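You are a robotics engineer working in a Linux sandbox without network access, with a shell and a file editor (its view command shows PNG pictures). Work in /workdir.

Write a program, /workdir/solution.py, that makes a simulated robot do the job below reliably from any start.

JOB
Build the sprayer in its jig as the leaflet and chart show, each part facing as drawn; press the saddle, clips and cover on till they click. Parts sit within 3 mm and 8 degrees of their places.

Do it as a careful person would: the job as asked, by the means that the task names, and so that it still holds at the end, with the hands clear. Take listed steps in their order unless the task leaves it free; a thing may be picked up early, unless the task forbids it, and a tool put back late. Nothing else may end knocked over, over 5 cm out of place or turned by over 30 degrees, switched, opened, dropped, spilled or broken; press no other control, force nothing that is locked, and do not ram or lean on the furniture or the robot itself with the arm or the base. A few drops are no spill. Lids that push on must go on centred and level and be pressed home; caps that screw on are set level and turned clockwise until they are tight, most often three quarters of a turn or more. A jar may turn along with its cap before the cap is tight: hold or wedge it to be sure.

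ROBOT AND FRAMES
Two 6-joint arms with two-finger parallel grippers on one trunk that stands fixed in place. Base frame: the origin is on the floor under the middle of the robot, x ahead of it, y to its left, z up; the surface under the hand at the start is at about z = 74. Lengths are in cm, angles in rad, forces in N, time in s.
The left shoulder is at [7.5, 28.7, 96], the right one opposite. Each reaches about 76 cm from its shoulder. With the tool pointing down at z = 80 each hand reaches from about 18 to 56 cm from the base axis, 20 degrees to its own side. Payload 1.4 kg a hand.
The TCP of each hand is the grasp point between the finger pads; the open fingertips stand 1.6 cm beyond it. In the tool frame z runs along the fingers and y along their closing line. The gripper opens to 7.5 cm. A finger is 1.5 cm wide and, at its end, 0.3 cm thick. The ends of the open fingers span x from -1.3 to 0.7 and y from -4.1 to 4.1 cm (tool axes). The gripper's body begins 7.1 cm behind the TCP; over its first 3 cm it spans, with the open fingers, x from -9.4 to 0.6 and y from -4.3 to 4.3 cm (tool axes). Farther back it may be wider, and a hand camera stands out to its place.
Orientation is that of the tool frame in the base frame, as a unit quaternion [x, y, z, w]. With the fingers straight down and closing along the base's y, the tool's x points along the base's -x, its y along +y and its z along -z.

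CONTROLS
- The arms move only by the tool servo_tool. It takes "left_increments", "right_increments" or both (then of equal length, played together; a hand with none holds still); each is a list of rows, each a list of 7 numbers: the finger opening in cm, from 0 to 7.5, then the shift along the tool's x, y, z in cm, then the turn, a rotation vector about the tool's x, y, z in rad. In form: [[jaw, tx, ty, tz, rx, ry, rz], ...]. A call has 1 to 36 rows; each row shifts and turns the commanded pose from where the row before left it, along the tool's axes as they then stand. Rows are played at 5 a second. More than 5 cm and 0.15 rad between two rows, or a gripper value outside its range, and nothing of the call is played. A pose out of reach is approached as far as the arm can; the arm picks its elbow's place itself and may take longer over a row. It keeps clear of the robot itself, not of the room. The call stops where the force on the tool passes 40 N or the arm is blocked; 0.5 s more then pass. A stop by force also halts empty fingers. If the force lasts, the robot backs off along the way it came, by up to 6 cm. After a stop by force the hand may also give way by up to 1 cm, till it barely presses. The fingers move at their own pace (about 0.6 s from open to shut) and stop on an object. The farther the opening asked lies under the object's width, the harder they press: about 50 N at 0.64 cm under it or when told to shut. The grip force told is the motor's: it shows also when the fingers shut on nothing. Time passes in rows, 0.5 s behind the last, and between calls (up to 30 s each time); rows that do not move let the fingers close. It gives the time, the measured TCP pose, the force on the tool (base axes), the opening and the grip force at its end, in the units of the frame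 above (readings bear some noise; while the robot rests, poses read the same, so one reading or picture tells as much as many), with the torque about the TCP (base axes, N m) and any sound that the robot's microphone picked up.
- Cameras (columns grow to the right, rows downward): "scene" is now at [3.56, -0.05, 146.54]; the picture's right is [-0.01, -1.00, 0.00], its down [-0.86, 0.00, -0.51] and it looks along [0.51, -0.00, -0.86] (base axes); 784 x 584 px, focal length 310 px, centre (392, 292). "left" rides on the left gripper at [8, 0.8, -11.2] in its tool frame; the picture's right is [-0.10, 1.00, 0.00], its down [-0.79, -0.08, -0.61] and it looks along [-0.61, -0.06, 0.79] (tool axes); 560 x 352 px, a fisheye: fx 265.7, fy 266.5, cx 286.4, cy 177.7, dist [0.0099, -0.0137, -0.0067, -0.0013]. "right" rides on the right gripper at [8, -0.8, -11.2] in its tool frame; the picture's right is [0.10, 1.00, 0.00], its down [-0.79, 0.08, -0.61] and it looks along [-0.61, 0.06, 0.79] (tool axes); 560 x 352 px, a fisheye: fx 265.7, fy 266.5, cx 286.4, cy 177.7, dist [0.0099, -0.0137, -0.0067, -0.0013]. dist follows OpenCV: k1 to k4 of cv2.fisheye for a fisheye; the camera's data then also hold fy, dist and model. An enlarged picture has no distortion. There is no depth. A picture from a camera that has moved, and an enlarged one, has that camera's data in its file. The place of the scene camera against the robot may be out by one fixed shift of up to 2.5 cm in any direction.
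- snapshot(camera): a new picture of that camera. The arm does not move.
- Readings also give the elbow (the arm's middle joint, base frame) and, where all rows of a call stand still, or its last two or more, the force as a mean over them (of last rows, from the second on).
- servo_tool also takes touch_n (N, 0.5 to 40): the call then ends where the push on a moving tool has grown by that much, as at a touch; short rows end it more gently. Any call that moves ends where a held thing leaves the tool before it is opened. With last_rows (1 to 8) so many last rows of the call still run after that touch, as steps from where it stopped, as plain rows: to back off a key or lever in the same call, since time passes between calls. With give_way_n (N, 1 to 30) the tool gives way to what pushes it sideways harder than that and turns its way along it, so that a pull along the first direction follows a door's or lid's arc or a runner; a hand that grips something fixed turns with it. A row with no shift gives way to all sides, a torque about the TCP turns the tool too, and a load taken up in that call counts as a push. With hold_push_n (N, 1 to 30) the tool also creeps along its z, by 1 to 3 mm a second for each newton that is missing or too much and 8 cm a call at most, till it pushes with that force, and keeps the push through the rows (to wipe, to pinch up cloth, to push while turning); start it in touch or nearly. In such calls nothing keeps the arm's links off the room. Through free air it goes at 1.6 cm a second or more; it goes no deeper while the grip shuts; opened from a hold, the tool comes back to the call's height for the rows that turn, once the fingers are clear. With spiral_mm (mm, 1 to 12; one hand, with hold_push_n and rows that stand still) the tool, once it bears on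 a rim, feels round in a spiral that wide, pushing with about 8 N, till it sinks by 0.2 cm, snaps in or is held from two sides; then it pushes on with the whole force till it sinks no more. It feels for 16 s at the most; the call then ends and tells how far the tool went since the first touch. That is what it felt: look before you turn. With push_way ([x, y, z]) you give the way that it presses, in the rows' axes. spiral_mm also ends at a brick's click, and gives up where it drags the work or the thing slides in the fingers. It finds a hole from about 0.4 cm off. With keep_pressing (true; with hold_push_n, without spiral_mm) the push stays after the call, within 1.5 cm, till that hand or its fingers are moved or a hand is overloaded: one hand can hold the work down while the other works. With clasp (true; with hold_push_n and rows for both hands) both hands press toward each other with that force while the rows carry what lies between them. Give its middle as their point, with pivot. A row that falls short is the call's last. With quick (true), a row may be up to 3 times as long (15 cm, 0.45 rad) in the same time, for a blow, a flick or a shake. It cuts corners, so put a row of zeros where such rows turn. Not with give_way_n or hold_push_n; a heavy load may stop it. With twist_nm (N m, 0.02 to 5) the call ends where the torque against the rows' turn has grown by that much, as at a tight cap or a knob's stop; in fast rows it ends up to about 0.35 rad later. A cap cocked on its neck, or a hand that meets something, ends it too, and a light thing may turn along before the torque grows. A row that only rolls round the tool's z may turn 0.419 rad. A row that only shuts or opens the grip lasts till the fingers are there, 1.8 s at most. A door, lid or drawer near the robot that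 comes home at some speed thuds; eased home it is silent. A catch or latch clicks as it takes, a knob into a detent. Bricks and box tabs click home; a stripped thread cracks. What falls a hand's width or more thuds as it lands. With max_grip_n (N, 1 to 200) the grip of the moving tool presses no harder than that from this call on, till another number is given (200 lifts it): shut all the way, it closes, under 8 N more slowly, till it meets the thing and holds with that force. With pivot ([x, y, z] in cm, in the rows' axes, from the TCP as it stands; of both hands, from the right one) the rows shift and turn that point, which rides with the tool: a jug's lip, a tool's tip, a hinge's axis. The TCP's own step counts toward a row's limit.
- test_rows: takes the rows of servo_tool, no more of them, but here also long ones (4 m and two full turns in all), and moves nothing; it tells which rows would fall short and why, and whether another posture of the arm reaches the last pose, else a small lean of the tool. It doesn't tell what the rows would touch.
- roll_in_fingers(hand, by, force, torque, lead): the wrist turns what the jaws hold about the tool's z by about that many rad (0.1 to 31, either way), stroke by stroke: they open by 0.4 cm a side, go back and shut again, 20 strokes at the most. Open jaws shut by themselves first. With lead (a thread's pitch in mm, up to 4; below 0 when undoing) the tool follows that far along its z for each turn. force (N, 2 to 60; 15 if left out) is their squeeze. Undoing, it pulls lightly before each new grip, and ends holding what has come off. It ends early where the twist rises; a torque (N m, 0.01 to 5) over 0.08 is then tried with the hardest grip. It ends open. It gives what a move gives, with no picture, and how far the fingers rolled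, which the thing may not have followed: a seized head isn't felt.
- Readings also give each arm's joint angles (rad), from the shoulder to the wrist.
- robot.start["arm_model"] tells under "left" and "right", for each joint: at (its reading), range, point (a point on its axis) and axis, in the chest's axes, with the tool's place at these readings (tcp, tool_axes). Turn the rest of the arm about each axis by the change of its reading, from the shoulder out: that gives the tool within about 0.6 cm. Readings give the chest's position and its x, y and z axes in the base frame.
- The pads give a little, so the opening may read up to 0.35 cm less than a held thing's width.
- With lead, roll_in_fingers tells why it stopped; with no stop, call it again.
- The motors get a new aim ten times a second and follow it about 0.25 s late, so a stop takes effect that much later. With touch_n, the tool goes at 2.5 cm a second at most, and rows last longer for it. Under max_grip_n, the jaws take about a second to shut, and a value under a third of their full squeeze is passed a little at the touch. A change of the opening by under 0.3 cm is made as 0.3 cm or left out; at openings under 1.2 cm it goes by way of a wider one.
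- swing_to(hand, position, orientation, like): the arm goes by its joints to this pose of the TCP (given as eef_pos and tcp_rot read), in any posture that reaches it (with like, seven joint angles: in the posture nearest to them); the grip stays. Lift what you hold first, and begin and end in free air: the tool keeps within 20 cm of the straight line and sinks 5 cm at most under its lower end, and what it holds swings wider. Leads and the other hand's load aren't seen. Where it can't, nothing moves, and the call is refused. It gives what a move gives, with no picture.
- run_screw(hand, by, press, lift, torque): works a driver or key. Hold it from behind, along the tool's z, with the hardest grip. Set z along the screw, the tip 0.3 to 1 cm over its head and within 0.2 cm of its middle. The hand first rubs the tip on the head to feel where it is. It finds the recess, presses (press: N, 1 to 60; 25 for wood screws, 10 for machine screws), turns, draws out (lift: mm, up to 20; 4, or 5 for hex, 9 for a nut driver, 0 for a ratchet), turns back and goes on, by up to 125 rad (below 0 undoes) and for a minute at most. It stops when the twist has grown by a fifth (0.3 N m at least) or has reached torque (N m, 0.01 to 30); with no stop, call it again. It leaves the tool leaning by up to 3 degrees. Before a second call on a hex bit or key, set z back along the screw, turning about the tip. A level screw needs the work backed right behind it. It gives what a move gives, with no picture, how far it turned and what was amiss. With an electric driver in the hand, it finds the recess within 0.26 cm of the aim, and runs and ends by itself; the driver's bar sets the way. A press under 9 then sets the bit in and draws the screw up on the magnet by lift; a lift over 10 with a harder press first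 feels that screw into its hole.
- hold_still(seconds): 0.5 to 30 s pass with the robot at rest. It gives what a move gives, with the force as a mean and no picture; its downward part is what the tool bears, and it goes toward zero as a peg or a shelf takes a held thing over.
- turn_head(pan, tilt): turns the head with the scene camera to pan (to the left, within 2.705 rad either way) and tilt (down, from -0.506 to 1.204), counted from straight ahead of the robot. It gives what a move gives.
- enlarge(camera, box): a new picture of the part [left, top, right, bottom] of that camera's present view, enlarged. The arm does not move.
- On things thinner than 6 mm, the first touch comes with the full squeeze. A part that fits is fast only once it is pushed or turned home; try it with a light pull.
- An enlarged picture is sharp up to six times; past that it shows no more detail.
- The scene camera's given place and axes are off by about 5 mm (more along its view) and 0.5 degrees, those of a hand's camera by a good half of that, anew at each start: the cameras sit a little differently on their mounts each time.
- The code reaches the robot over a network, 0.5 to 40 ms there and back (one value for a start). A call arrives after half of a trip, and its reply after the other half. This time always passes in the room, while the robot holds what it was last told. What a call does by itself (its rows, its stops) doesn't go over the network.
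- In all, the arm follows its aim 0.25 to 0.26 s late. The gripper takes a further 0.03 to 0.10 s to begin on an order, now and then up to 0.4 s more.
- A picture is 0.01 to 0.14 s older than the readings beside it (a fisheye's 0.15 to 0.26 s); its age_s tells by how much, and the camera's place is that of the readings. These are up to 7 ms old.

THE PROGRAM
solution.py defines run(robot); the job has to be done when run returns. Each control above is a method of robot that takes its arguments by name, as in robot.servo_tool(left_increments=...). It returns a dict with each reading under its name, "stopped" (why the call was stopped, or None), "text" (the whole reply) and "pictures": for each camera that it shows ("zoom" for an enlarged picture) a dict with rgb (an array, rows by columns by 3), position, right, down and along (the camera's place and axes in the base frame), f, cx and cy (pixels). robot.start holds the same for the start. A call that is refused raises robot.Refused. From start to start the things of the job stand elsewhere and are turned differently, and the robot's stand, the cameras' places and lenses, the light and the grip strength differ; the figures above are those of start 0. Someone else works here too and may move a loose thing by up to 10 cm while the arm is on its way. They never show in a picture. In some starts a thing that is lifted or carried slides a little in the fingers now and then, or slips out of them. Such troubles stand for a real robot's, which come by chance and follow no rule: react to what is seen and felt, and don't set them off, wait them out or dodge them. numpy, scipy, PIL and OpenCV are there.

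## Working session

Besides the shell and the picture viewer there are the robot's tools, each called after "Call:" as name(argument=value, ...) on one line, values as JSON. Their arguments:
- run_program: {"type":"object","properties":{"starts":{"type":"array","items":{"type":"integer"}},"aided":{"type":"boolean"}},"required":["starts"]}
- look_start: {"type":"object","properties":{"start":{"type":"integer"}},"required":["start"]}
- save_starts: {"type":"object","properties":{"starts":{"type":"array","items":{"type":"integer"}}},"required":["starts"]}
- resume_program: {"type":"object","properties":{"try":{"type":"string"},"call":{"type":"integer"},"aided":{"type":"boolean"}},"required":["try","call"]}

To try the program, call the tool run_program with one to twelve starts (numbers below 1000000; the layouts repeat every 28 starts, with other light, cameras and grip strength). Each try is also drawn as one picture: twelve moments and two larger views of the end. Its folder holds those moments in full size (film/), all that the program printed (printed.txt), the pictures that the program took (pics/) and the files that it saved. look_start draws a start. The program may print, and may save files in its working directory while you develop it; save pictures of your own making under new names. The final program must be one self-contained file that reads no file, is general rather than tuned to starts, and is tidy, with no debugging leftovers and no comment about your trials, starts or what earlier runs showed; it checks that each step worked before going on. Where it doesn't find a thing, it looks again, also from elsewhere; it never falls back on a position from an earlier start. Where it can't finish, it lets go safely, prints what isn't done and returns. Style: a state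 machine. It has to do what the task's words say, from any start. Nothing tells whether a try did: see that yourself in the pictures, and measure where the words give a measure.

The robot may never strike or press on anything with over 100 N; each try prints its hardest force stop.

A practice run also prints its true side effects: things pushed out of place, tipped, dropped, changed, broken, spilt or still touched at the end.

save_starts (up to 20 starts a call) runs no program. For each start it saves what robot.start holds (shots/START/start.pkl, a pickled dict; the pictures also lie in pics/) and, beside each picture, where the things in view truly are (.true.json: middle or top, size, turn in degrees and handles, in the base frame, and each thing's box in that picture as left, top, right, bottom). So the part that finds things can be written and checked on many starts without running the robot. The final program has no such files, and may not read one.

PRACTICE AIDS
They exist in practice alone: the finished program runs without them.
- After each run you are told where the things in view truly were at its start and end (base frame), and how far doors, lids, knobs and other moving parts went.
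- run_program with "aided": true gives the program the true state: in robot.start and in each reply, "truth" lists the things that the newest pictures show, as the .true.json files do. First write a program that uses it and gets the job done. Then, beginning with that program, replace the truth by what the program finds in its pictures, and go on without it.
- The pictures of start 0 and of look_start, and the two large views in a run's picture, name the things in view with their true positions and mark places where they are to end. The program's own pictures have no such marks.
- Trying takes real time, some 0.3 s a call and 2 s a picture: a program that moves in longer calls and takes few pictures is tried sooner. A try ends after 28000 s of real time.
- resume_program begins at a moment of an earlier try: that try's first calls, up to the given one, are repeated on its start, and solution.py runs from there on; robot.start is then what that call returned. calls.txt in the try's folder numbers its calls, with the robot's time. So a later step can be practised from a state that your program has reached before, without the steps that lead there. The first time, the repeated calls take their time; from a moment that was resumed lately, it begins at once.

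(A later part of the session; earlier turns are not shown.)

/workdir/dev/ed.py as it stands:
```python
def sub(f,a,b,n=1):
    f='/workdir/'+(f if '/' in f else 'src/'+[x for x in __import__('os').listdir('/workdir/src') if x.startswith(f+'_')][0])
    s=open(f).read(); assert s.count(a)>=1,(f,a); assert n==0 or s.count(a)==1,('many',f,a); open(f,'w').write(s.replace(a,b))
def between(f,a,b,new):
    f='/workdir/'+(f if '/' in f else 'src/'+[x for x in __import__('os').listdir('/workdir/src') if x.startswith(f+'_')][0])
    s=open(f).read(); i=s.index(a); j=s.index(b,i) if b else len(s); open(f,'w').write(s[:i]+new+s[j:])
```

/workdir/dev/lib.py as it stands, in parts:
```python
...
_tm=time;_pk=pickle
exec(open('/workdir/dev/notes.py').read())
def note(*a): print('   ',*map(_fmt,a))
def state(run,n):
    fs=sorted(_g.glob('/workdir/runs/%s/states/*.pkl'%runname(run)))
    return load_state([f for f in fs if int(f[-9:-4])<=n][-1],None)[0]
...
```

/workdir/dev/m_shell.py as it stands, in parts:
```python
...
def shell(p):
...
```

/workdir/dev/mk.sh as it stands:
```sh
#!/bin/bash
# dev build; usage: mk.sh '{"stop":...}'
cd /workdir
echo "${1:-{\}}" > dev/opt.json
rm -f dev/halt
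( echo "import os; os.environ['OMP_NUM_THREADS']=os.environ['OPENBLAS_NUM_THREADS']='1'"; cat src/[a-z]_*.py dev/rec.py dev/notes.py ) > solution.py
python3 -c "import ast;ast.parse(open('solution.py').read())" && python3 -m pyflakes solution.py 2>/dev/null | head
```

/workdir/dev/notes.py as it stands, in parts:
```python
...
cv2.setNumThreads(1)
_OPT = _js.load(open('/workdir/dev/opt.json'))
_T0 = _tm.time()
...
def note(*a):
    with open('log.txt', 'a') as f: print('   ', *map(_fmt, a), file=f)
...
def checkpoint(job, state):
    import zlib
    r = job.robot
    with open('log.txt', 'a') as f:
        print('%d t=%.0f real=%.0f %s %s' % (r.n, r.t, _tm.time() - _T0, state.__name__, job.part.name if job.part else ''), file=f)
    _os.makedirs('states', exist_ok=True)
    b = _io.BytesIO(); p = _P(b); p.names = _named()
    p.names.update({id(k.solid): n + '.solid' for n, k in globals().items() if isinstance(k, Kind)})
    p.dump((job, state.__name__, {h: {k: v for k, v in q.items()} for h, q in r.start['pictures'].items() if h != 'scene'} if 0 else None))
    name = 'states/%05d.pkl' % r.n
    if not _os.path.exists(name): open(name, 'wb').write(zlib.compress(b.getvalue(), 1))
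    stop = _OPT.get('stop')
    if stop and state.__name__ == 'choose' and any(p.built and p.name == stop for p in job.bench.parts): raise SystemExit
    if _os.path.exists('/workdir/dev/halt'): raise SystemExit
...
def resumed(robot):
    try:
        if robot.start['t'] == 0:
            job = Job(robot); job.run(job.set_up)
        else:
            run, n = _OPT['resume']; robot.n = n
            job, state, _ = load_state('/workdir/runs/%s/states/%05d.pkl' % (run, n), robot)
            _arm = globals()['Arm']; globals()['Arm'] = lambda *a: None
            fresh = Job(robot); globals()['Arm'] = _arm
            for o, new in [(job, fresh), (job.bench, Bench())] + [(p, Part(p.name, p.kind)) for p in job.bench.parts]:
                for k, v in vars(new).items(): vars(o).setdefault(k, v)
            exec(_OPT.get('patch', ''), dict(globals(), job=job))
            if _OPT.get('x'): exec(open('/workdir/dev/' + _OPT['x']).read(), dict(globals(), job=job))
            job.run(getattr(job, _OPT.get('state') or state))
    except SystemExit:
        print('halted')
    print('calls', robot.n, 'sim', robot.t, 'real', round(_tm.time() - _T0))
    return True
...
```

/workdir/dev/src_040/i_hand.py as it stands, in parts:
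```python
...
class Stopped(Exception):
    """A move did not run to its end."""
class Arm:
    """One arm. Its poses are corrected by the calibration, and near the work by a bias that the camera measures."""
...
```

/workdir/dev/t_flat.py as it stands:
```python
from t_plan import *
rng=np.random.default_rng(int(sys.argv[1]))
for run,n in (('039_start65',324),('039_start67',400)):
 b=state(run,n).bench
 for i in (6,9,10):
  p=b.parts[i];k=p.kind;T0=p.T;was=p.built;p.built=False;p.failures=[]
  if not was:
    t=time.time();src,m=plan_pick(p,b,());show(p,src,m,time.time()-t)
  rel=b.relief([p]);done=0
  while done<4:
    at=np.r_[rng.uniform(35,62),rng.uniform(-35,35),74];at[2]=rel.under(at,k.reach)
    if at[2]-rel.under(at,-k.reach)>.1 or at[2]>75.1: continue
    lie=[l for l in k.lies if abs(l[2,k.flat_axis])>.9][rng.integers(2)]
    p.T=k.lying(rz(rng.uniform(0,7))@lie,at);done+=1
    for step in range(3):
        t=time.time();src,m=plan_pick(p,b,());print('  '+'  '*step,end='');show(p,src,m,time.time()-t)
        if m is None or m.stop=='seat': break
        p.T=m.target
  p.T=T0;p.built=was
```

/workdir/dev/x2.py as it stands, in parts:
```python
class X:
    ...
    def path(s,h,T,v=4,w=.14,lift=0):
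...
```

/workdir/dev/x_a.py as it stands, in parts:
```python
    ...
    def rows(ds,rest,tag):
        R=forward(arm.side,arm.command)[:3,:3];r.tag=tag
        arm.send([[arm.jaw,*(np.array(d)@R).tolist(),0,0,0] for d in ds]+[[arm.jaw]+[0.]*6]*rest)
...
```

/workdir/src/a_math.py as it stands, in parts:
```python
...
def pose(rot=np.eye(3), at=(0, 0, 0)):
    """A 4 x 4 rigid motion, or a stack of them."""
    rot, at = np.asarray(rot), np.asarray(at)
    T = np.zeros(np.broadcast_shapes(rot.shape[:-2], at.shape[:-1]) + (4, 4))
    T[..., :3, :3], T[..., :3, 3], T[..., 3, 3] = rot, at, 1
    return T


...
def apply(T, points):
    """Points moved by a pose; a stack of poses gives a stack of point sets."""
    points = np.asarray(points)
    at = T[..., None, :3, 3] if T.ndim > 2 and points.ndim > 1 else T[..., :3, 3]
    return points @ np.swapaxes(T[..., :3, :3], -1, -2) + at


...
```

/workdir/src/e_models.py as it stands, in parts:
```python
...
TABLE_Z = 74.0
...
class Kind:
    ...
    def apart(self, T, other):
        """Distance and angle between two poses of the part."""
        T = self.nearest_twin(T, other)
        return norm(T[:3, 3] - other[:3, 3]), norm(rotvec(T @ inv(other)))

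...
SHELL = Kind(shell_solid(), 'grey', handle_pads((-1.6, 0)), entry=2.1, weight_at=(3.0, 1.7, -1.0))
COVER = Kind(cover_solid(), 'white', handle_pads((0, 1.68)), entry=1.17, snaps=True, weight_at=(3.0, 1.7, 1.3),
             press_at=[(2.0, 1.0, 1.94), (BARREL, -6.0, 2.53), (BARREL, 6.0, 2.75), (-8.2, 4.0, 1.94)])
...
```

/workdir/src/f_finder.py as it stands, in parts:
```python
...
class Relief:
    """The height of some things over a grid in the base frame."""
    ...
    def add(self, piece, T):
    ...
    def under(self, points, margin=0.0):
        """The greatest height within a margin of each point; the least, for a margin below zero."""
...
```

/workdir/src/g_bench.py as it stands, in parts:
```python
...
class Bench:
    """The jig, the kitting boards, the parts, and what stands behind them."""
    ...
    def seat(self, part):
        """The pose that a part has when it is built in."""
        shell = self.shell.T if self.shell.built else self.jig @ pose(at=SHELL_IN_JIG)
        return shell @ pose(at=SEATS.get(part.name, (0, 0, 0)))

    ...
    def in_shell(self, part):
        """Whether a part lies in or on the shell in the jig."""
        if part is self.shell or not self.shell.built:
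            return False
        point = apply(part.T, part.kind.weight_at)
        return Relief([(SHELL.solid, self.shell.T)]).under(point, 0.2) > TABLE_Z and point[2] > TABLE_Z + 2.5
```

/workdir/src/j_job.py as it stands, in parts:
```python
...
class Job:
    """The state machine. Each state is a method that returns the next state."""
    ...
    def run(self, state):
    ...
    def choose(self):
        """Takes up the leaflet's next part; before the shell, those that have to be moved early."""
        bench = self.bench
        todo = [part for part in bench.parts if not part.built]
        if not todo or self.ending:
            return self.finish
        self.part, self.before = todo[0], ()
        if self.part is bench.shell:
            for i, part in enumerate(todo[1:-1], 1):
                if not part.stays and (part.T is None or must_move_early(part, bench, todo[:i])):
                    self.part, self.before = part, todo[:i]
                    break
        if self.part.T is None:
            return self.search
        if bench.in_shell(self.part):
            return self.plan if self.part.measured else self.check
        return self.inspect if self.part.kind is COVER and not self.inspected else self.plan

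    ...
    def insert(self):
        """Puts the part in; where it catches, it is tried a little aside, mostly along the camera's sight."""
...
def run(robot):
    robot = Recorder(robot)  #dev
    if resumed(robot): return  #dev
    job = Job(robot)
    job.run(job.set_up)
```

View /tmp/a.png

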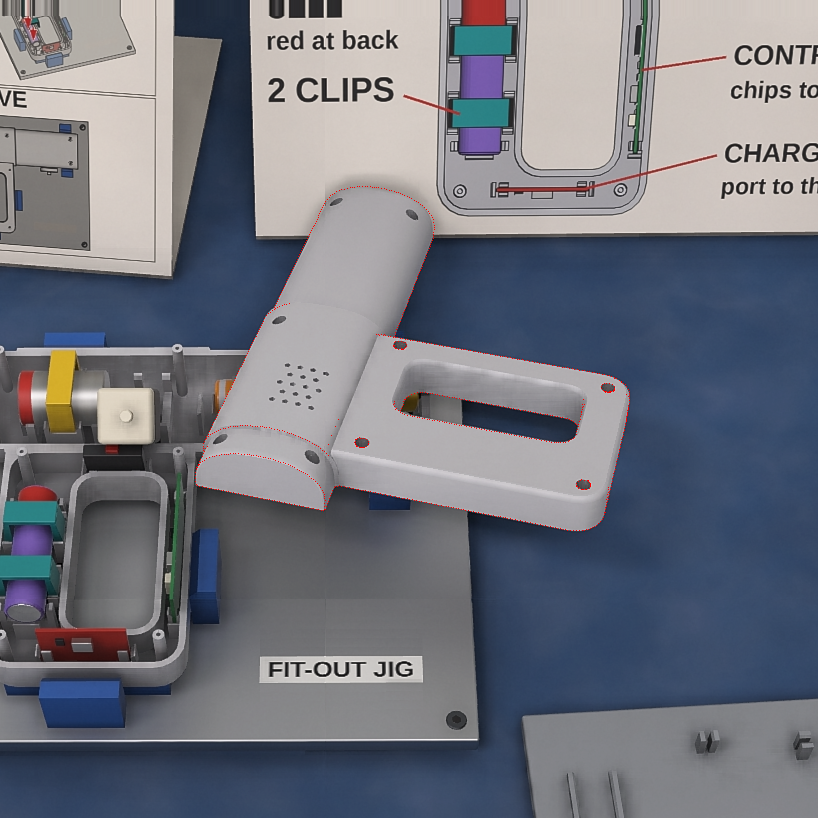

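```bash
cd /workdir; cat > /tmp/e3.py <<'EOF'
import sys; sys.path.insert(0,'/workdir/dev')
from ed import *
sub('g','''        point = apply(part.T, part.kind.weight_at)
        return Relief([(SHELL.solid, self.shell.T)]).under(point, 0.2) > TABLE_Z and point[2] > TABLE_Z + 2.5
''','''        points = apply(part.T, part.solid.corners if part.kind.large else part.kind.weight_at[None])
        return any((Relief([(SHELL.solid, self.shell.T)]).under(points, 0.2) > TABLE_Z) & (points[:, 2] > TABLE_Z + 2.5))
''')
sub('j','''            return self.plan if self.part.measured else self.check
''','''            adrift = self.part.kind is COVER and COVER.apart(self.part.T, bench.seat(self.part))[0] > 3
            return self.plan if self.part.measured or adrift else self.check
''')
sub('dev/notes.py','''            job = Job(robot); job.run(job.set_up)
''','''            job = Job(robot)
            if _OPT.get('drill'): _drill(job)
            job.run(job.set_up)
''')
sub('dev/notes.py','''    r = job.robot
    with open''','''    r = job.robot; _NOW[0] = state.__name__
    with open''')
open('/workdir/dev/notes.py','a').write('''_NOW = ['']
def _drill(job):
    """practice only: skips parts, and lets go of the others once in mid-carry"""
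    rng = np.random.default_rng(int(abs(job.robot.start['left_eef_pos'][0]) * 1000)); dropped = set()
    send, choose = Arm.send, Job.choose
    def patched(arm, rows, **k):
        if job.holding and _NOW[0] == 'carry' and len(rows) > 6 and job.part.name not in dropped:
            dropped.add(job.part.name)
            i = rng.integers(2, max(3, int(len(rows) * .8)))
            note('DRILL drop at row', i, 'of', len(rows))
            send(arm, rows[:i] + [[min(7.5, job.move.width + 1.2)] + r[1:] for r in rows[i:i + 3]])
            send(arm, [[0.] * 7] * 3); arm.command = arm.motors
            raise Stopped('drill')
        send(arm, rows, **k)
    def skipping(self):
        if self.bench.shell.built:
            for p in self.bench.parts:
                if not any(w in p.name for w in _OPT['drill']) and not p.built:
                    p.built = True
                    if p.T is None: p.T = pose(at=(80, 70, 74))
        return choose(self)
    skipping.__name__ = 'choose'
    Arm.send, Job.choose = patched, skipping
    Bench.unseated = lambda s, v: []
''')
EOF
python3 /tmp/e3.py; cd dev; timeout 500 python3 t_flat.py 3 2>&1 | cut -c1-130 | tail -45; ./mk.sh '{"drill":["shell","board","cover"]}'
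```

```text
    control board  [41. 25.] L w2.6 c26.3 | t 0 az  29 r 0 sl15.5 | t 0 az  90 r 0 sl15.0 | table[39. 21.] 0.6s
      control board  [39. 21.] L w7.0 c15.7 | t45 az -90 r 0 sl20.5 | t35 az -90 r 0 sl11.6 | block[48. 18.] 0.4s
        control board  [48. 18.] L w0.2 c 3.7 | t25 az  23 r10 sl15.8 | t23 az  -0 r 0 sl 8.6 | seat 0.2s
    control board  [48. 24.] L w7.0 c26.3 | t 0 az -63 r 0 sl 8.2 | t 0 az 105 r 0 sl 4.5 | table[55. 36.] 0.5s
      control board  [55. 36.] L w7.0 c15.7 | t45 az -75 r 0 sl 4.3 | t35 az -90 r 0 sl11.6 | block[48. 18.] 0.4s
        control board  [48. 18.] L w0.2 c 3.7 | t25 az  23 r10 sl15.8 | t23 az  -0 r 0 sl 8.6 | seat 0.3s
    control board  [55. 31.] L w7.0 c15.7 | t45 az  28 r 0 sl17.4 | t35 az -90 r 0 sl11.6 | block[48. 18.] 0.4s
      control board  [48. 18.] L w0.2 c 3.7 | t25 az  23 r10 sl15.8 | t23 az  -0 r 0 sl 8.6 | seat 0.2s
    control board  [59. 35.] L w2.6 c32.9 | t22 az  57 r 0 sl 3.3 | t22 az  74 r 0 sl18.9 | table[39. 21.] 0.6s
      control board  [39. 21.] L w2.6 c23.9 | t23 az-106 r 0 sl18.7 | t23 az  14 r 0 sl 3.8 | table[50.  0.] 0.4s
        control board  [50.  0.] R w7.0 c14.9 | t30 az 102 r 1 sl 4.1 | t50 az  90 r 0 sl 9.0 | block[48.  6.] 0.4s
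  lamp board     [45. 35.] L w0.2 c11.7 | t22 az  -0 r 0 sl19.4 | t25 az -23 r10 sl 3.9 | block[54.  0.] 0.7s
    lamp board     [36.  6.] L w3.4 c18.7 | t45 az  38 r 0 sl16.1 | t35 az -90 r 0 sl 5.4 | block[54. 13.] 0.5s
      lamp board     [54. 13.] R w0.2 c 6.6 | t46 az  10 r10 sl 3.7 | t45 az  -0 r 0 sl 3.8 | seat 0.3s
    lamp board     [ 35. -31.] R w3.4 c29.3 | t 0 az  77 r 0 sl24.7 | t 0 az  75 r 0 sl 4.2 | table[43. -3.] 0.7s
      lamp board     [43. -3.] L w3.4 c18.7 | t45 az-105 r 0 sl 9.5 | t35 az -90 r 0 sl 5.4 | block[54. 13.] 0.5s
        lamp board     [54. 13.] R w0.2 c 6.6 | t46 az  10 r10 sl 3.7 | t45 az  -0 r 0 sl 3.8 | seat 0.3s
    lamp board     [ 58. -18.] R w3.2 c29.8 | t23 az -17 r 0 sl 4.8 | t11 az -15 r 0 sl 7.6 | table[43. -3.] 0.7s
      lamp board     [43. -3.] R w3.2 c28.4 | t 4 az -15 r 0 sl 5.4 | t15 az -15 r 0 sl 8.8 | table[43. -3.] 0.7s
        lamp board     [43. -3.] L w3.4 c18.7 | t45 az-105 r 0 sl 9.5 | t35 az -90 r 0 sl 5.4 | block[54. 13.] 0.5s
    lamp board     [42. 14.] R w3.4 c19.3 | t45 az  34 r 0 sl10.4 | t35 az  90 r 0 sl 4.5 | block[54.  0.] 0.5s
      lamp board     [54.  0.] R w0.2 c 6.3 | t46 az -10 r10 sl 7.5 | t45 az  -0 r 0 sl 3.8 | seat 0.3s
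  charging board [ 53. -36.] R w0.2 c 5.0 | t37 az  87 r 0 sl 3.1 | t37 az  90 r 0 sl 2.2 | seat 0.3s
    charging board [50. 33.] L w4.0 c24.8 | t 2 az 137 r 0 sl 5.1 | t 2 az  45 r 0 sl 3.9 | table[43. -3.] 0.4s
      charging board [43. -3.] R w4.0 c16.0 | t32 az  45 r 0 sl16.8 | t35 az  90 r 0 sl 4.8 | block[54.  0.] 0.4s
        charging board [54.  0.] R w0.2 c 5.2 | t39 az -13 r10 sl 5.0 | t37 az  90 r 0 sl 2.2 | seat 0.3s
    charging board [36.  3.] R w4.0 c16.3 | t17 az -16 r 0 sl13.2 | t50 az  90 r 0 sl 5.1 | block[54.  0.] 0.4s
      charging board [54.  0.] R w0.2 c 5.2 | t39 az -13 r10 sl 5.0 | t37 az  90 r 0 sl 2.2 | seat 0.2s
    charging board [58. 26.] L w4.0 c16.7 | t39 az  54 r 0 sl 6.9 | t28 az -90 r 0 sl 5.7 | block[54. 13.] 0.4s
      charging board [54. 13.] L w0.2 c 6.4 | t46 az  10 r10 sl16.2 | t45 az -90 r 0 sl 7.3 | seat 0.3s
    charging board [38. 28.] L w4.0 c18.5 | t45 az -19 r 0 sl35.4 | t35 az -90 r 0 sl 5.7 | block[54. 13.] 0.4s
      charging board [54. 13.] R w0.2 c 6.1 | t46 az  10 r10 sl 3.8 | t45 az  90 r 0 sl 3.9 | seat 0.3s
  control board  [ 51. -29.] R w0.2 c 4.6 | t30 az  -3 r 0 sl20.4 | t30 az  -0 r 0 sl 2.3 | seat 0.2s
    control board  [57. -5.] R w2.6 c24.7 | t31 az  45 r 0 sl 5.0 | t31 az  -1 r 0 sl 7.6 | table[54. -6.] 0.4s
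      control board  [54. -6.] R w7.0 c15.1 | t38 az  88 r 1 sl 6.4 | t42 az  90 r 0 sl 5.3 | block[52.  0.] 0.3s
        control board  [52.  0.] L w0.2 c 4.0 | t25 az -23 r10 sl 7.8 | t23 az  -0 r 0 sl 2.5 | seat 0.2s
    control board  [59. 27.] L w2.6 c27.5 | t23 az  54 r 0 sl 2.8 | t11 az-105 r 0 sl10.9 | table[44. 11.] 0.4s
      control board  [44. 11.] L w2.6 c25.9 | t11 az  75 r 0 sl 8.2 | t 0 az 135 r 0 sl 3.3 | table[44. -3.] 0.6s
        control board  [44. -3.] L w7.0 c16.4 | t45 az -45 r 0 sl17.9 | t35 az -90 r 0 sl 7.2 | block[53. 13.] 0.4s
    control board  [40. -6.] R w2.6 c24.1 | t23 az 115 r 0 sl12.1 | t23 az  -1 r 0 sl 4.7 | table[54. -6.] 0.4s
      control board  [54. -6.] R w7.0 c15.1 | t38 az  88 r 1 sl 6.4 | t42 az  90 r 0 sl 5.3 | block[52.  0.] 0.4s
        control board  [52.  0.] L w0.2 c 4.0 | t25 az -23 r10 sl 7.8 | t23 az  -0 r 0 sl 2.5 | seat 0.2s
    control board  [44. -5.] R w2.6 c24.7 | t 7 az   9 r 0 sl 5.8 | t 7 az  59 r 0 sl 5.0 | table[44. -3.] 0.4s
      control board  [44. -3.] R w7.0 c15.9 | t45 az -32 r 1 sl11.0 | t35 az  90 r 0 sl 6.3 | block[52.  0.] 0.4s
        control board  [52.  0.] L w0.2 c 4.0 | t25 az -23 r10 sl 7.8 | t23 az  -0 r 0 sl 2.5 | seat 0.2s
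```

Call:
run_program(starts=[0,1,2,3,4,5,6,7,8,9], aided=true)

```text
start 0: the program ran to its end; ended at 826 s after 506 calls; force stops 0; side effects: none; picture: runs/041_start0/film.png
truly, at the start (base frame, cm): lower shell middle [58.9, 27.9, 75.8], turned -93.0 degrees; pump motor middle [39.7, 12.3, 75.3], turned 53.0 degrees; water pump middle [33.3, 13.5, 75.7], turned -171.0 degrees; inline filter middle [36.4, 18.2, 75.7], turned -15.0 degrees; inlet valve middle [34.3, 42.0, 75.6], turned -11.0 degrees; lamp board middle [35.7, 30.0, 76.4], turned -90.0 degrees; brass jet middle [35.4, 5.6, 74.8], turned -95.0 degrees; battery cell middle [34.0, 0.0, 74.9], turned -122.0 degrees; control board middle [38.4, -33.2, 76.1], turned -84.0 degrees; charging board middle [41.6, -39.1, 76.1], turned -84.0 degrees; trigger switch middle [57.8, -20.0, 75.1], turned -51.0 degrees; motor saddle middle [42.4, 43.7, 74.6], turned -127.0 degrees; cell clip middle [35.8, -19.1, 74.6], turned 64.0 degrees; cell clip middle [33.2, -10.8, 74.6], turned 110.0 degrees; vented cover middle [56.7, -34.3, 75.3], turned -92.0 degrees; kitting board middle [38.3, 27.5, 75.0], turned -90.0 degrees
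truly, at the end (base frame, cm): lower shell middle [50.8, -3.0, 77.3], turned -90.0 degrees; pump motor middle [39.7, 12.3, 75.3], turned 53.0 degrees; water pump middle [33.3, 13.4, 75.7], turned -171.0 degrees; inline filter middle [36.4, 18.2, 75.7], turned -15.0 degrees; inlet valve middle [34.3, 42.0, 75.6], turned -11.0 degrees; lamp board middle [56.7, -11.0, 78.0], turned -90.0 degrees; brass jet middle [35.4, 5.6, 74.8], turned -95.0 degrees; battery cell middle [34.0, 0.0, 74.9], turned -122.0 degrees; control board middle [47.7, -2.0, 78.0], turned -90.0 degrees; charging board middle [42.6, 1.8, 78.0], turned -91.0 degrees; trigger switch middle [57.8, -20.0, 75.1], turned -51.0 degrees; motor saddle middle [42.4, 43.7, 74.6], turned -127.0 degrees; cell clip middle [35.8, -19.1, 74.6], turned 64.0 degrees; cell clip middle [33.2, -10.8, 74.6], turned 110.0 degrees; vented cover middle [50.8, -3.0, 79.3], turned -91.0 degrees; kitting board middle [38.8, -37.8, 75.0], turned -84.0 degrees
The sprayer is built.
calls 506 sim 826.0 real 1376

start 1: the program ran to its end; ended at 2753 s after 1828 calls; force stops 8, the hardest at 42 N; side effects: none; picture: runs/041_start1/film.png
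truly, at the start (base frame, cm): lower shell middle [54.9, 32.3, 75.8], turned -89.0 degrees; pump motor middle [46.1, 49.1, 75.3], turned 149.0 degrees; water pump middle [56.4, 14.1, 76.3], turned -67.0 degrees; inline filter middle [48.6, -1.7, 75.9], turned 55.0 degrees; inlet valve middle [47.4, 17.9, 75.0], turned 177.0 degrees; lamp board middle [35.7, 35.0, 76.4], turned -90.0 degrees; brass jet middle [49.0, 7.3, 75.8], turned 59.0 degrees; battery cell middle [33.1, 3.2, 74.9], turned 6.0 degrees; control board middle [39.4, -25.8, 76.1], turned -88.0 degrees; charging board middle [42.2, -31.9, 76.1], turned -88.0 degrees; trigger switch middle [36.0, -41.4, 75.9], turned -151.0 degrees; motor saddle middle [32.6, 15.0, 74.6], turned 163.0 degrees; cell clip middle [31.8, -9.6, 74.6], turned -127.0 degrees; cell clip middle [30.0, -31.3, 74.6], turned -50.0 degrees; vented cover middle [60.3, -21.6, 75.3], turned 6.0 degrees; kitting board middle [39.5, -30.5, 75.0], turned -88.0 degrees
truly, at the end (base frame, cm): lower shell middle [51.0, 1.9, 77.3], turned -90.0 degrees; pump motor middle [46.4, 49.5, 75.4], turned 149.0 degrees; water pump middle [52.3, 21.1, 75.3], turned -81.0 degrees; inline filter middle [36.7, 18.8, 75.7], turned 89.0 degrees; inlet valve middle [47.4, 18.0, 75.0], turned 175.0 degrees; lamp board middle [56.9, -6.0, 78.0], turned -90.0 degrees; brass jet middle [36.9, -4.1, 74.8], turned 29.0 degrees; battery cell middle [33.1, 3.2, 74.9], turned 6.0 degrees; control board middle [48.0, 2.9, 78.0], turned -90.0 degrees; charging board middle [42.7, 6.6, 78.0], turned -90.0 degrees; trigger switch middle [36.0, -41.4, 75.9], turned -151.0 degrees; motor saddle middle [32.2, 13.9, 74.6], turned 151.0 degrees; cell clip middle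 [31.8, -9.6, 74.6], turned -127.0 degrees; cell clip middle [30.0, -31.3, 74.6], turned -50.0 degrees; vented cover middle [51.0, 2.0, 79.3], turned -91.0 degrees; kitting board middle [39.5, -30.5, 75.0], turned -88.0 degrees
The sprayer is built.
calls 1828 sim 2752.8 real 3946

start 2: the program ran to its end; ended at 796 s after 428 calls; force stops 0; side effects: none; picture: runs/041_start2/film.png
truly, at the start (base frame, cm): lower shell middle [61.5, 35.3, 75.8], turned -95.0 degrees; pump motor middle [45.7, 53.0, 75.3], turned -138.0 degrees; water pump middle [61.2, 13.8, 76.3], turned -102.0 degrees; inline filter middle [56.6, -3.3, 75.9], turned -108.0 degrees; inlet valve middle [45.7, 32.8, 75.8], turned 32.0 degrees; lamp board middle [40.1, 34.1, 76.4], turned -87.0 degrees; brass jet middle [40.2, 1.7, 74.8], turned -85.0 degrees; battery cell middle [46.2, -2.6, 75.9], turned -76.0 degrees; control board middle [43.3, -23.8, 76.1], turned -90.0 degrees; charging board middle [45.9, -30.0, 76.1], turned -90.0 degrees; trigger switch middle [46.5, -16.6, 75.9], turned 116.0 degrees; motor saddle middle [37.4, -7.8, 74.6], turned 38.0 degrees; cell clip middle [36.0, -35.3, 74.6], turned -5.0 degrees; cell clip middle [53.9, -15.3, 74.6], turned -41.0 degrees; vented cover middle [61.5, -33.5, 75.3], turned -82.0 degrees; kitting board middle [43.3, -28.5, 75.0], turned -90.0 degrees
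truly, at the end (base frame, cm): lower shell middle [55.8, 2.0, 77.3], turned -90.0 degrees; pump motor middle [45.7, 53.0, 75.3], turned -138.0 degrees; water pump middle [38.3, 10.5, 75.3], turned -91.0 degrees; inline filter middle [40.9, 23.5, 75.7], turned -90.0 degrees; inlet valve middle [45.7, 32.8, 75.8], turned 32.0 degrees; lamp board middle [52.0, 22.8, 74.1], turned -89.0 degrees; brass jet middle [40.2, 1.7, 74.8], turned -85.0 degrees; battery cell middle [46.2, -2.6, 75.9], turned -76.0 degrees; control board middle [43.3, -23.8, 76.1], turned -90.0 degrees; charging board middle [45.9, -30.0, 76.1], turned -90.0 degrees; trigger switch middle [46.5, -16.6, 75.9], turned 116.0 degrees; motor saddle middle [37.4, -7.8, 74.6], turned 38.0 degrees; cell clip middle [36.0, -35.3, 74.6], turned -5.0 degrees; cell clip middle [53.9, -15.3, 74.6], turned -41.0 degrees; vented cover middle [61.5, -33.5, 75.3], turned -82.0 degrees; kitting board middle [42.9, 31.7, 75.0], turned -87.0 degrees
Not done: lamp board, charging board, control board, vented cover
calls 428 sim 768.6 real 1490

start 3: the program ran to its end; ended at 1061 s after 655 calls; force stops 0; side effects: none; picture: runs/041_start3/film.png
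truly, at the start (base frame, cm): lower shell middle [56.0, 19.8, 75.8], turned -97.0 degrees; pump motor middle [49.7, 42.2, 75.3], turned 25.0 degrees; water pump middle [28.3, -9.4, 75.3], turned -134.0 degrees; inline filter middle [63.5, -5.6, 74.9], turned -103.0 degrees; inlet valve middle [37.8, 33.1, 75.5], turned -8.0 degrees; lamp board middle [28.9, 30.3, 76.4], turned -86.0 degrees; brass jet middle [27.6, 33.4, 75.6], turned -21.0 degrees; battery cell middle [45.0, -7.4, 75.9], turned -145.0 degrees; control board middle [33.9, -30.8, 76.1], turned -90.0 degrees; charging board middle [36.5, -36.9, 76.1], turned -90.0 degrees; trigger switch middle [29.9, -54.0, 75.1], turned 134.0 degrees; motor saddle middle [30.2, 8.6, 74.6], turned 171.0 degrees; cell clip middle [26.2, -35.3, 74.6], turned -113.0 degrees; cell clip middle [55.8, -21.6, 74.6], turned 49.0 degrees; vented cover middle [54.1, -36.1, 75.3], turned -89.0 degrees; kitting board middle [33.9, -35.4, 75.0], turned -90.0 degrees
truly, at the end (base frame, cm): lower shell middle [45.8, -3.1, 77.3], turned -90.0 degrees; pump motor middle [49.7, 42.2, 75.3], turned 25.0 degrees; water pump middle [28.3, -9.4, 75.3], turned -134.0 degrees; inline filter middle [28.5, -0.8, 74.9], turned 134.0 degrees; inlet valve middle [37.8, 33.1, 75.5], turned -8.0 degrees; lamp board middle [51.7, -11.1, 78.0], turned -90.0 degrees; brass jet middle [27.6, 33.4, 75.6], turned -21.0 degrees; battery cell middle [45.8, -43.6, 74.9], turned 149.0 degrees; control board middle [42.7, -2.1, 78.0], turned -91.0 degrees; charging board middle [37.5, 1.7, 78.0], turned -90.0 degrees; trigger switch middle [29.9, -54.0, 75.1], turned 134.0 degrees; motor saddle middle [30.2, 8.6, 74.6], turned 171.0 degrees;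 cell clip middle [26.2, -35.3, 74.6], turned -113.0 degrees; cell clip middle [55.8, -21.6, 74.6], turned 49.0 degrees; vented cover middle [45.8, -3.1, 79.3], turned -90.0 degrees; kitting board middle [33.9, -35.4, 75.0], turned -90.0 degrees
The sprayer is built.
calls 655 sim 1061.0 real 1739

start 4: the program ran to its end; ended at 1024 s after 498 calls; force stops 0; side effects: none; picture: runs/041_start4/film.png
truly, at the start (base frame, cm): lower shell middle [63.4, 36.1, 75.8], turned -98.0 degrees; pump motor middle [44.8, 49.5, 76.1], turned -85.0 degrees; water pump middle [35.0, 43.2, 75.3], turned -90.0 degrees; inline filter middle [52.5, -1.4, 75.9], turned -26.0 degrees; inlet valve middle [48.4, 56.1, 75.0], turned -163.0 degrees; lamp board middle [40.7, 40.0, 76.4], turned -90.0 degrees; brass jet middle [42.7, 57.1, 74.8], turned 17.0 degrees; battery cell middle [53.9, 10.9, 75.9], turned -89.0 degrees; control board middle [41.7, -19.8, 76.1], turned -83.0 degrees; charging board middle [45.0, -25.5, 76.1], turned -83.0 degrees; trigger switch middle [34.9, -26.5, 74.3], turned -110.0 degrees; motor saddle middle [49.1, 36.2, 75.0], turned -52.0 degrees; cell clip middle [39.2, -43.0, 74.6], turned 71.0 degrees; cell clip middle [44.3, -3.3, 75.2], turned -44.0 degrees; vented cover middle [63.2, -25.5, 75.3], turned -83.0 degrees; kitting board middle [43.3, 37.5, 75.0], turned -90.0 degrees
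truly, at the end (base frame, cm): lower shell middle [55.8, 7.0, 77.3], turned -90.0 degrees; pump motor middle [44.8, 49.5, 76.1], turned -85.0 degrees; water pump middle [35.0, 43.2, 75.3], turned -90.0 degrees; inline filter middle [52.5, -1.4, 75.9], turned -26.0 degrees; inlet valve middle [48.4, 56.1, 75.0], turned -163.0 degrees; lamp board middle [61.7, 11.7, 77.8], turned -121.0 degrees; brass jet middle [42.7, 57.1, 74.8], turned 17.0 degrees; battery cell middle [43.0, 7.8, 74.9], turned 179.0 degrees; control board middle [41.7, -19.8, 76.1], turned -83.0 degrees; charging board middle [45.0, -25.5, 76.1], turned -83.0 degrees; trigger switch middle [34.9, -26.5, 74.3], turned -110.0 degrees; motor saddle middle [49.1, 36.2, 75.0], turned -52.0 degrees; cell clip middle [39.2, -43.0, 74.6], turned 71.0 degrees; cell clip middle [44.3, -3.3, 75.2], turned -44.0 degrees; vented cover middle [63.2, -25.5, 75.3], turned -83.0 degrees; kitting board middle [43.3, 37.5, 75.0], turned -90.0 degrees
Not done: lamp board, charging board, control board, vented cover
calls 498 sim 1023.6 real 1692

start 5: the program ran to its end; ended at 1229 s after 739 calls; force stops 0; side effects: none; picture: runs/041_start5/film.png
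truly, at the start (base frame, cm): lower shell middle [59.4, 24.3, 75.8], turned -90.0 degrees; pump motor middle [45.9, 20.1, 75.3], turned -156.0 degrees; water pump middle [40.9, 12.5, 76.3], turned -163.0 degrees; inline filter middle [36.5, -5.4, 74.9], turned 103.0 degrees; inlet valve middle [34.5, 49.4, 75.0], turned 77.0 degrees; lamp board middle [35.7, 35.0, 76.4], turned -90.0 degrees; brass jet middle [33.7, -11.3, 74.8], turned -50.0 degrees; battery cell middle [60.6, -1.2, 75.9], turned 107.0 degrees; control board middle [38.3, -23.8, 76.1], turned -90.0 degrees; charging board middle [40.9, -30.0, 76.1], turned -90.0 degrees; trigger switch middle [30.5, -19.6, 75.1], turned -92.0 degrees; motor saddle middle [29.8, 29.4, 74.6], turned 137.0 degrees; cell clip middle [40.3, -51.4, 74.6], turned -135.0 degrees; cell clip middle [38.2, -13.6, 74.6], turned -180.0 degrees; vented cover middle [59.8, -23.8, 75.3], turned -87.0 degrees; kitting board middle [38.3, -28.5, 75.0], turned -90.0 degrees
truly, at the end (base frame, cm): lower shell middle [50.7, 2.0, 77.3], turned -91.0 degrees; pump motor middle [45.9, 20.1, 75.3], turned -156.0 degrees; water pump middle [33.4, 13.6, 75.3], turned 178.0 degrees; inline filter middle [36.5, -5.4, 74.9], turned 103.0 degrees; inlet valve middle [34.5, 49.4, 75.0], turned 77.0 degrees; lamp board middle [56.6, -6.0, 78.0], turned -90.0 degrees; brass jet middle [33.7, -11.3, 74.8], turned -50.0 degrees; battery cell middle [34.1, 3.1, 74.9], turned 28.0 degrees; control board middle [47.7, 3.0, 78.0], turned -91.0 degrees; charging board middle [42.6, 6.8, 78.0], turned -90.0 degrees; trigger switch middle [30.5, -19.6, 75.1], turned -92.0 degrees; motor saddle middle [29.8, 29.4, 74.6], turned 137.0 degrees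; cell clip middle [40.3, -51.4, 74.6], turned -135.0 degrees; cell clip middle [38.2, -13.6, 74.6], turned -180.0 degrees; vented cover middle [50.7, 2.0, 79.3], turned -91.0 degrees; kitting board middle [38.3, 32.5, 75.0], turned -90.0 degrees
The sprayer is built.
calls 739 sim 1228.9 real 1924

start 6: the program ran to its end; ended at 1084 s after 583 calls; force stops 0; side effects: none; picture: runs/041_start6/film.png
truly, at the start (base frame, cm): lower shell middle [53.2, 29.9, 75.8], turned -90.0 degrees; pump motor middle [31.7, 17.8, 76.1], turned 140.0 degrees; water pump middle [32.6, 7.9, 75.8], turned 124.0 degrees; inline filter middle [46.7, -2.4, 75.9], turned 52.0 degrees; inlet valve middle [39.8, 47.6, 75.0], turned 0.0 degrees; lamp board middle [31.8, 30.9, 76.4], turned -91.0 degrees; brass jet middle [62.3, 10.7, 74.8], turned -2.0 degrees; battery cell middle [30.9, -10.3, 74.9], turned -68.0 degrees; control board middle [33.3, -28.8, 76.1], turned -90.0 degrees; charging board middle [35.9, -35.0, 76.1], turned -90.0 degrees; trigger switch middle [54.6, -49.8, 75.1], turned 50.0 degrees; motor saddle middle [25.4, 4.9, 74.6], turned -172.0 degrees; cell clip middle [26.5, -34.4, 75.1], turned 30.0 degrees; cell clip middle [29.7, -16.3, 74.6], turned 7.0 degrees; vented cover middle [50.0, -33.7, 75.3], turned -88.0 degrees; kitting board middle [33.3, -33.5, 75.0], turned -90.0 degrees
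truly, at the end (base frame, cm): lower shell middle [45.3, -11.3, 78.5], turned -75.0 degrees; pump motor middle [31.7, 17.8, 76.1], turned 140.0 degrees; water pump middle [38.4, 12.0, 75.3], turned 173.0 degrees; inline filter middle [45.6, -35.6, 74.9], turned 77.0 degrees; inlet valve middle [39.8, 47.6, 75.0], turned 0.0 degrees; lamp board middle [40.8, -1.2, 75.1], turned -90.0 degrees; brass jet middle [62.3, 10.7, 74.8], turned -2.0 degrees; battery cell middle [30.4, -10.5, 74.9], turned -69.0 degrees; control board middle [33.3, -28.8, 76.1], turned -90.0 degrees; charging board middle [35.9, -35.0, 76.1], turned -90.0 degrees; trigger switch middle [54.6, -49.8, 75.1], turned 50.0 degrees; motor saddle middle [29.9, -0.3, 74.6], turned -173.0 degrees; cell clip middle [26.5, -34.4, 75.1], turned 30.0 degrees; cell clip middle [29.7, -16.3, 74.6], turned 7.0 degrees; vented cover middle [50.0, -33.7, 75.3], turned -88.0 degrees; kitting board middle [33.3, -33.5, 75.0], turned -90.0 degrees
Not done: lamp board, charging board, control board, vented cover
calls 583 sim 1084.3 real 1881

start 7: the program ran to its end; ended at 968 s after 476 calls; force stops 0; side effects: none; picture: runs/041_start7/film.png
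truly, at the start (base frame, cm): lower shell middle [56.7, 40.7, 75.8], turned -92.0 degrees; pump motor middle [43.0, 24.5, 75.9], turned 90.0 degrees; water pump middle [33.4, 18.2, 75.3], turned -173.0 degrees; inline filter middle [33.6, 11.4, 74.9], turned -63.0 degrees; inlet valve middle [36.1, 55.4, 75.0], turned -9.0 degrees; lamp board middle [35.9, 40.2, 76.4], turned -89.0 degrees; brass jet middle [48.0, 12.7, 75.8], turned 15.0 degrees; battery cell middle [65.8, -7.2, 74.9], turned 38.0 degrees; control board middle [36.0, -16.2, 76.1], turned -86.0 degrees; charging board middle [39.1, -22.1, 76.1], turned -86.0 degrees; trigger switch middle [33.3, -2.4, 75.1], turned 100.0 degrees; motor saddle middle [40.9, -4.5, 75.6], turned -144.0 degrees; cell clip middle [51.0, -11.3, 74.6], turned -131.0 degrees; cell clip middle [36.1, -40.7, 74.6], turned -44.0 degrees; vented cover middle [55.0, -26.5, 75.3], turned -84.0 degrees; kitting board middle [38.5, 37.8, 75.0], turned -89.0 degrees
truly, at the end (base frame, cm): lower shell middle [50.8, 7.0, 77.3], turned -90.0 degrees; pump motor middle [43.0, 24.4, 75.9], turned 90.0 degrees; water pump middle [33.4, 18.2, 75.3], turned -173.0 degrees; inline filter middle [33.6, 11.4, 74.9], turned -63.0 degrees; inlet valve middle [36.1, 55.4, 75.0], turned -9.0 degrees; lamp board middle [55.4, 21.0, 74.7], turned -90.0 degrees; brass jet middle [34.8, 8.8, 74.8], turned -156.0 degrees; battery cell middle [65.8, -7.2, 74.9], turned 38.0 degrees; control board middle [36.0, -16.2, 76.1], turned -86.0 degrees; charging board middle [39.1, -22.1, 76.1], turned -86.0 degrees; trigger switch middle [33.3, -2.4, 75.1], turned 100.0 degrees; motor saddle middle [40.9, -4.5, 75.6], turned -144.0 degrees; cell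 clip middle [51.0, -11.3, 74.6], turned -131.0 degrees; cell clip middle [36.1, -40.7, 74.6], turned -44.0 degrees; vented cover middle [55.0, -26.5, 75.3], turned -84.0 degrees; kitting board middle [38.5, 37.7, 75.0], turned -89.0 degrees
Not done: lamp board, charging board, control board, vented cover
calls 476 sim 968.1 real 1681

start 8: the program ran to its end; ended at 1404 s after 719 calls; force stops 0; side effects: none; picture: runs/041_start8/film.png
truly, at the start (base frame, cm): lower shell middle [55.7, 38.0, 75.8], turned -87.0 degrees; pump motor middle [33.4, 17.8, 75.3], turned -105.0 degrees; water pump middle [58.1, 21.6, 75.9], turned -109.0 degrees; inline filter middle [53.9, 12.9, 75.9], turned -108.0 degrees; inlet valve middle [36.4, 55.2, 75.0], turned -167.0 degrees; lamp board middle [36.1, 41.4, 76.4], turned -91.0 degrees; brass jet middle [29.6, 40.6, 74.8], turned -131.0 degrees; battery cell middle [33.4, -33.8, 75.7], turned 101.0 degrees; control board middle [37.7, -20.8, 76.1], turned -89.0 degrees; charging board middle [40.5, -26.9, 76.1], turned -89.0 degrees; trigger switch middle [53.3, -8.9, 75.1], turned -144.0 degrees; motor saddle middle [42.2, 2.1, 75.6], turned -178.0 degrees; cell clip middle [57.7, 0.7, 75.6], turned 175.0 degrees; cell clip middle [35.3, -38.5, 75.2], turned -141.0 degrees; vented cover middle [54.5, -28.3, 75.3], turned -89.0 degrees; kitting board middle [37.8, -25.4, 75.0], turned -89.0 degrees
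truly, at the end (base frame, cm): lower shell middle [50.8, 7.1, 77.3], turned -90.0 degrees; pump motor middle [33.4, 17.8, 75.3], turned -105.0 degrees; water pump middle [32.8, 0.4, 75.3], turned 75.0 degrees; inline filter middle [34.7, 8.6, 74.9], turned 137.0 degrees; inlet valve middle [36.4, 55.2, 75.0], turned -167.0 degrees; lamp board middle [56.8, -0.8, 78.0], turned -90.0 degrees; brass jet middle [29.6, 40.6, 74.8], turned -131.0 degrees; battery cell middle [33.4, -33.8, 75.7], turned 101.0 degrees; control board middle [37.7, -20.8, 76.1], turned -89.0 degrees; charging board middle [45.7, -16.9, 74.2], turned -91.0 degrees; trigger switch middle [53.3, -8.9, 75.1], turned -144.0 degrees; motor saddle middle [42.2, 2.1, 75.6], turned -178.0 degrees; cell clip middle [36.0, -8.4, 74.6], turned -148.0 degrees; cell clip middle [35.3, -38.6, 75.2], turned -141.0 degrees; vented cover middle [54.6, -28.4, 75.3], turned -89.0 degrees; kitting board middle [38.7, 38.8, 75.0], turned -91.0 degrees
Not done: charging board, control board, vented cover
calls 719 sim 1403.5 real 2045

start 9: the program ran to its end; ended at 2332 s after 1509 calls; force stops 2, the hardest at 40 N; side effects: none; picture: runs/041_start9/film.png
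truly, at the start (base frame, cm): lower shell middle [62.2, 39.6, 75.8], turned -99.0 degrees; pump motor middle [44.8, 29.2, 76.1], turned -57.0 degrees; water pump middle [35.8, 42.5, 75.3], turned -7.0 degrees; inline filter middle [36.8, 51.2, 74.9], turned -84.0 degrees; inlet valve middle [33.8, 30.3, 75.0], turned -148.0 degrees; lamp board middle [41.3, 44.4, 76.4], turned -91.0 degrees; brass jet middle [45.3, 22.2, 74.8], turned -158.0 degrees; battery cell middle [46.3, -41.8, 74.9], turned 98.0 degrees; control board middle [43.0, -19.0, 76.1], turned -91.0 degrees; charging board middle [45.5, -25.3, 76.1], turned -91.0 degrees; trigger switch middle [37.3, -7.2, 75.1], turned -179.0 degrees; motor saddle middle [71.6, 16.5, 74.6], turned 83.0 degrees; cell clip middle [56.2, 8.2, 75.6], turned 147.0 degrees; cell clip middle [37.1, -3.6, 74.6], turned -169.0 degrees; vented cover middle [60.8, -23.3, 75.3], turned -97.0 degrees; kitting board middle [42.9, -23.7, 75.0], turned -91.0 degrees
truly, at the end (base frame, cm): lower shell middle [55.9, 7.0, 77.3], turned -90.0 degrees; pump motor middle [44.8, 29.2, 76.1], turned -56.0 degrees; water pump middle [35.8, 42.5, 75.3], turned -7.0 degrees; inline filter middle [36.8, 51.2, 74.9], turned -84.0 degrees; inlet valve middle [33.8, 30.3, 75.0], turned -148.0 degrees; lamp board middle [61.9, -1.0, 78.0], turned -90.0 degrees; brass jet middle [45.3, 22.2, 74.8], turned -158.0 degrees; battery cell middle [46.3, -41.8, 74.9], turned 98.0 degrees; control board middle [58.3, -43.3, 74.2], turned -64.0 degrees; charging board middle [47.7, 11.8, 78.0], turned 90.0 degrees; trigger switch middle [37.3, -7.2, 75.1], turned -179.0 degrees; motor saddle middle [38.5, 4.6, 74.6], turned -106.0 degrees; cell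 clip middle [38.4, 12.8, 74.6], turned 97.0 degrees; cell clip middle [37.1, -3.6, 74.6], turned -169.0 degrees; vented cover middle [60.8, -23.3, 75.3], turned -97.0 degrees; kitting board middle [43.9, 41.9, 75.0], turned -91.0 degrees
Not done: control board, vented cover
calls 1509 sim 2331.9 real 3061
```

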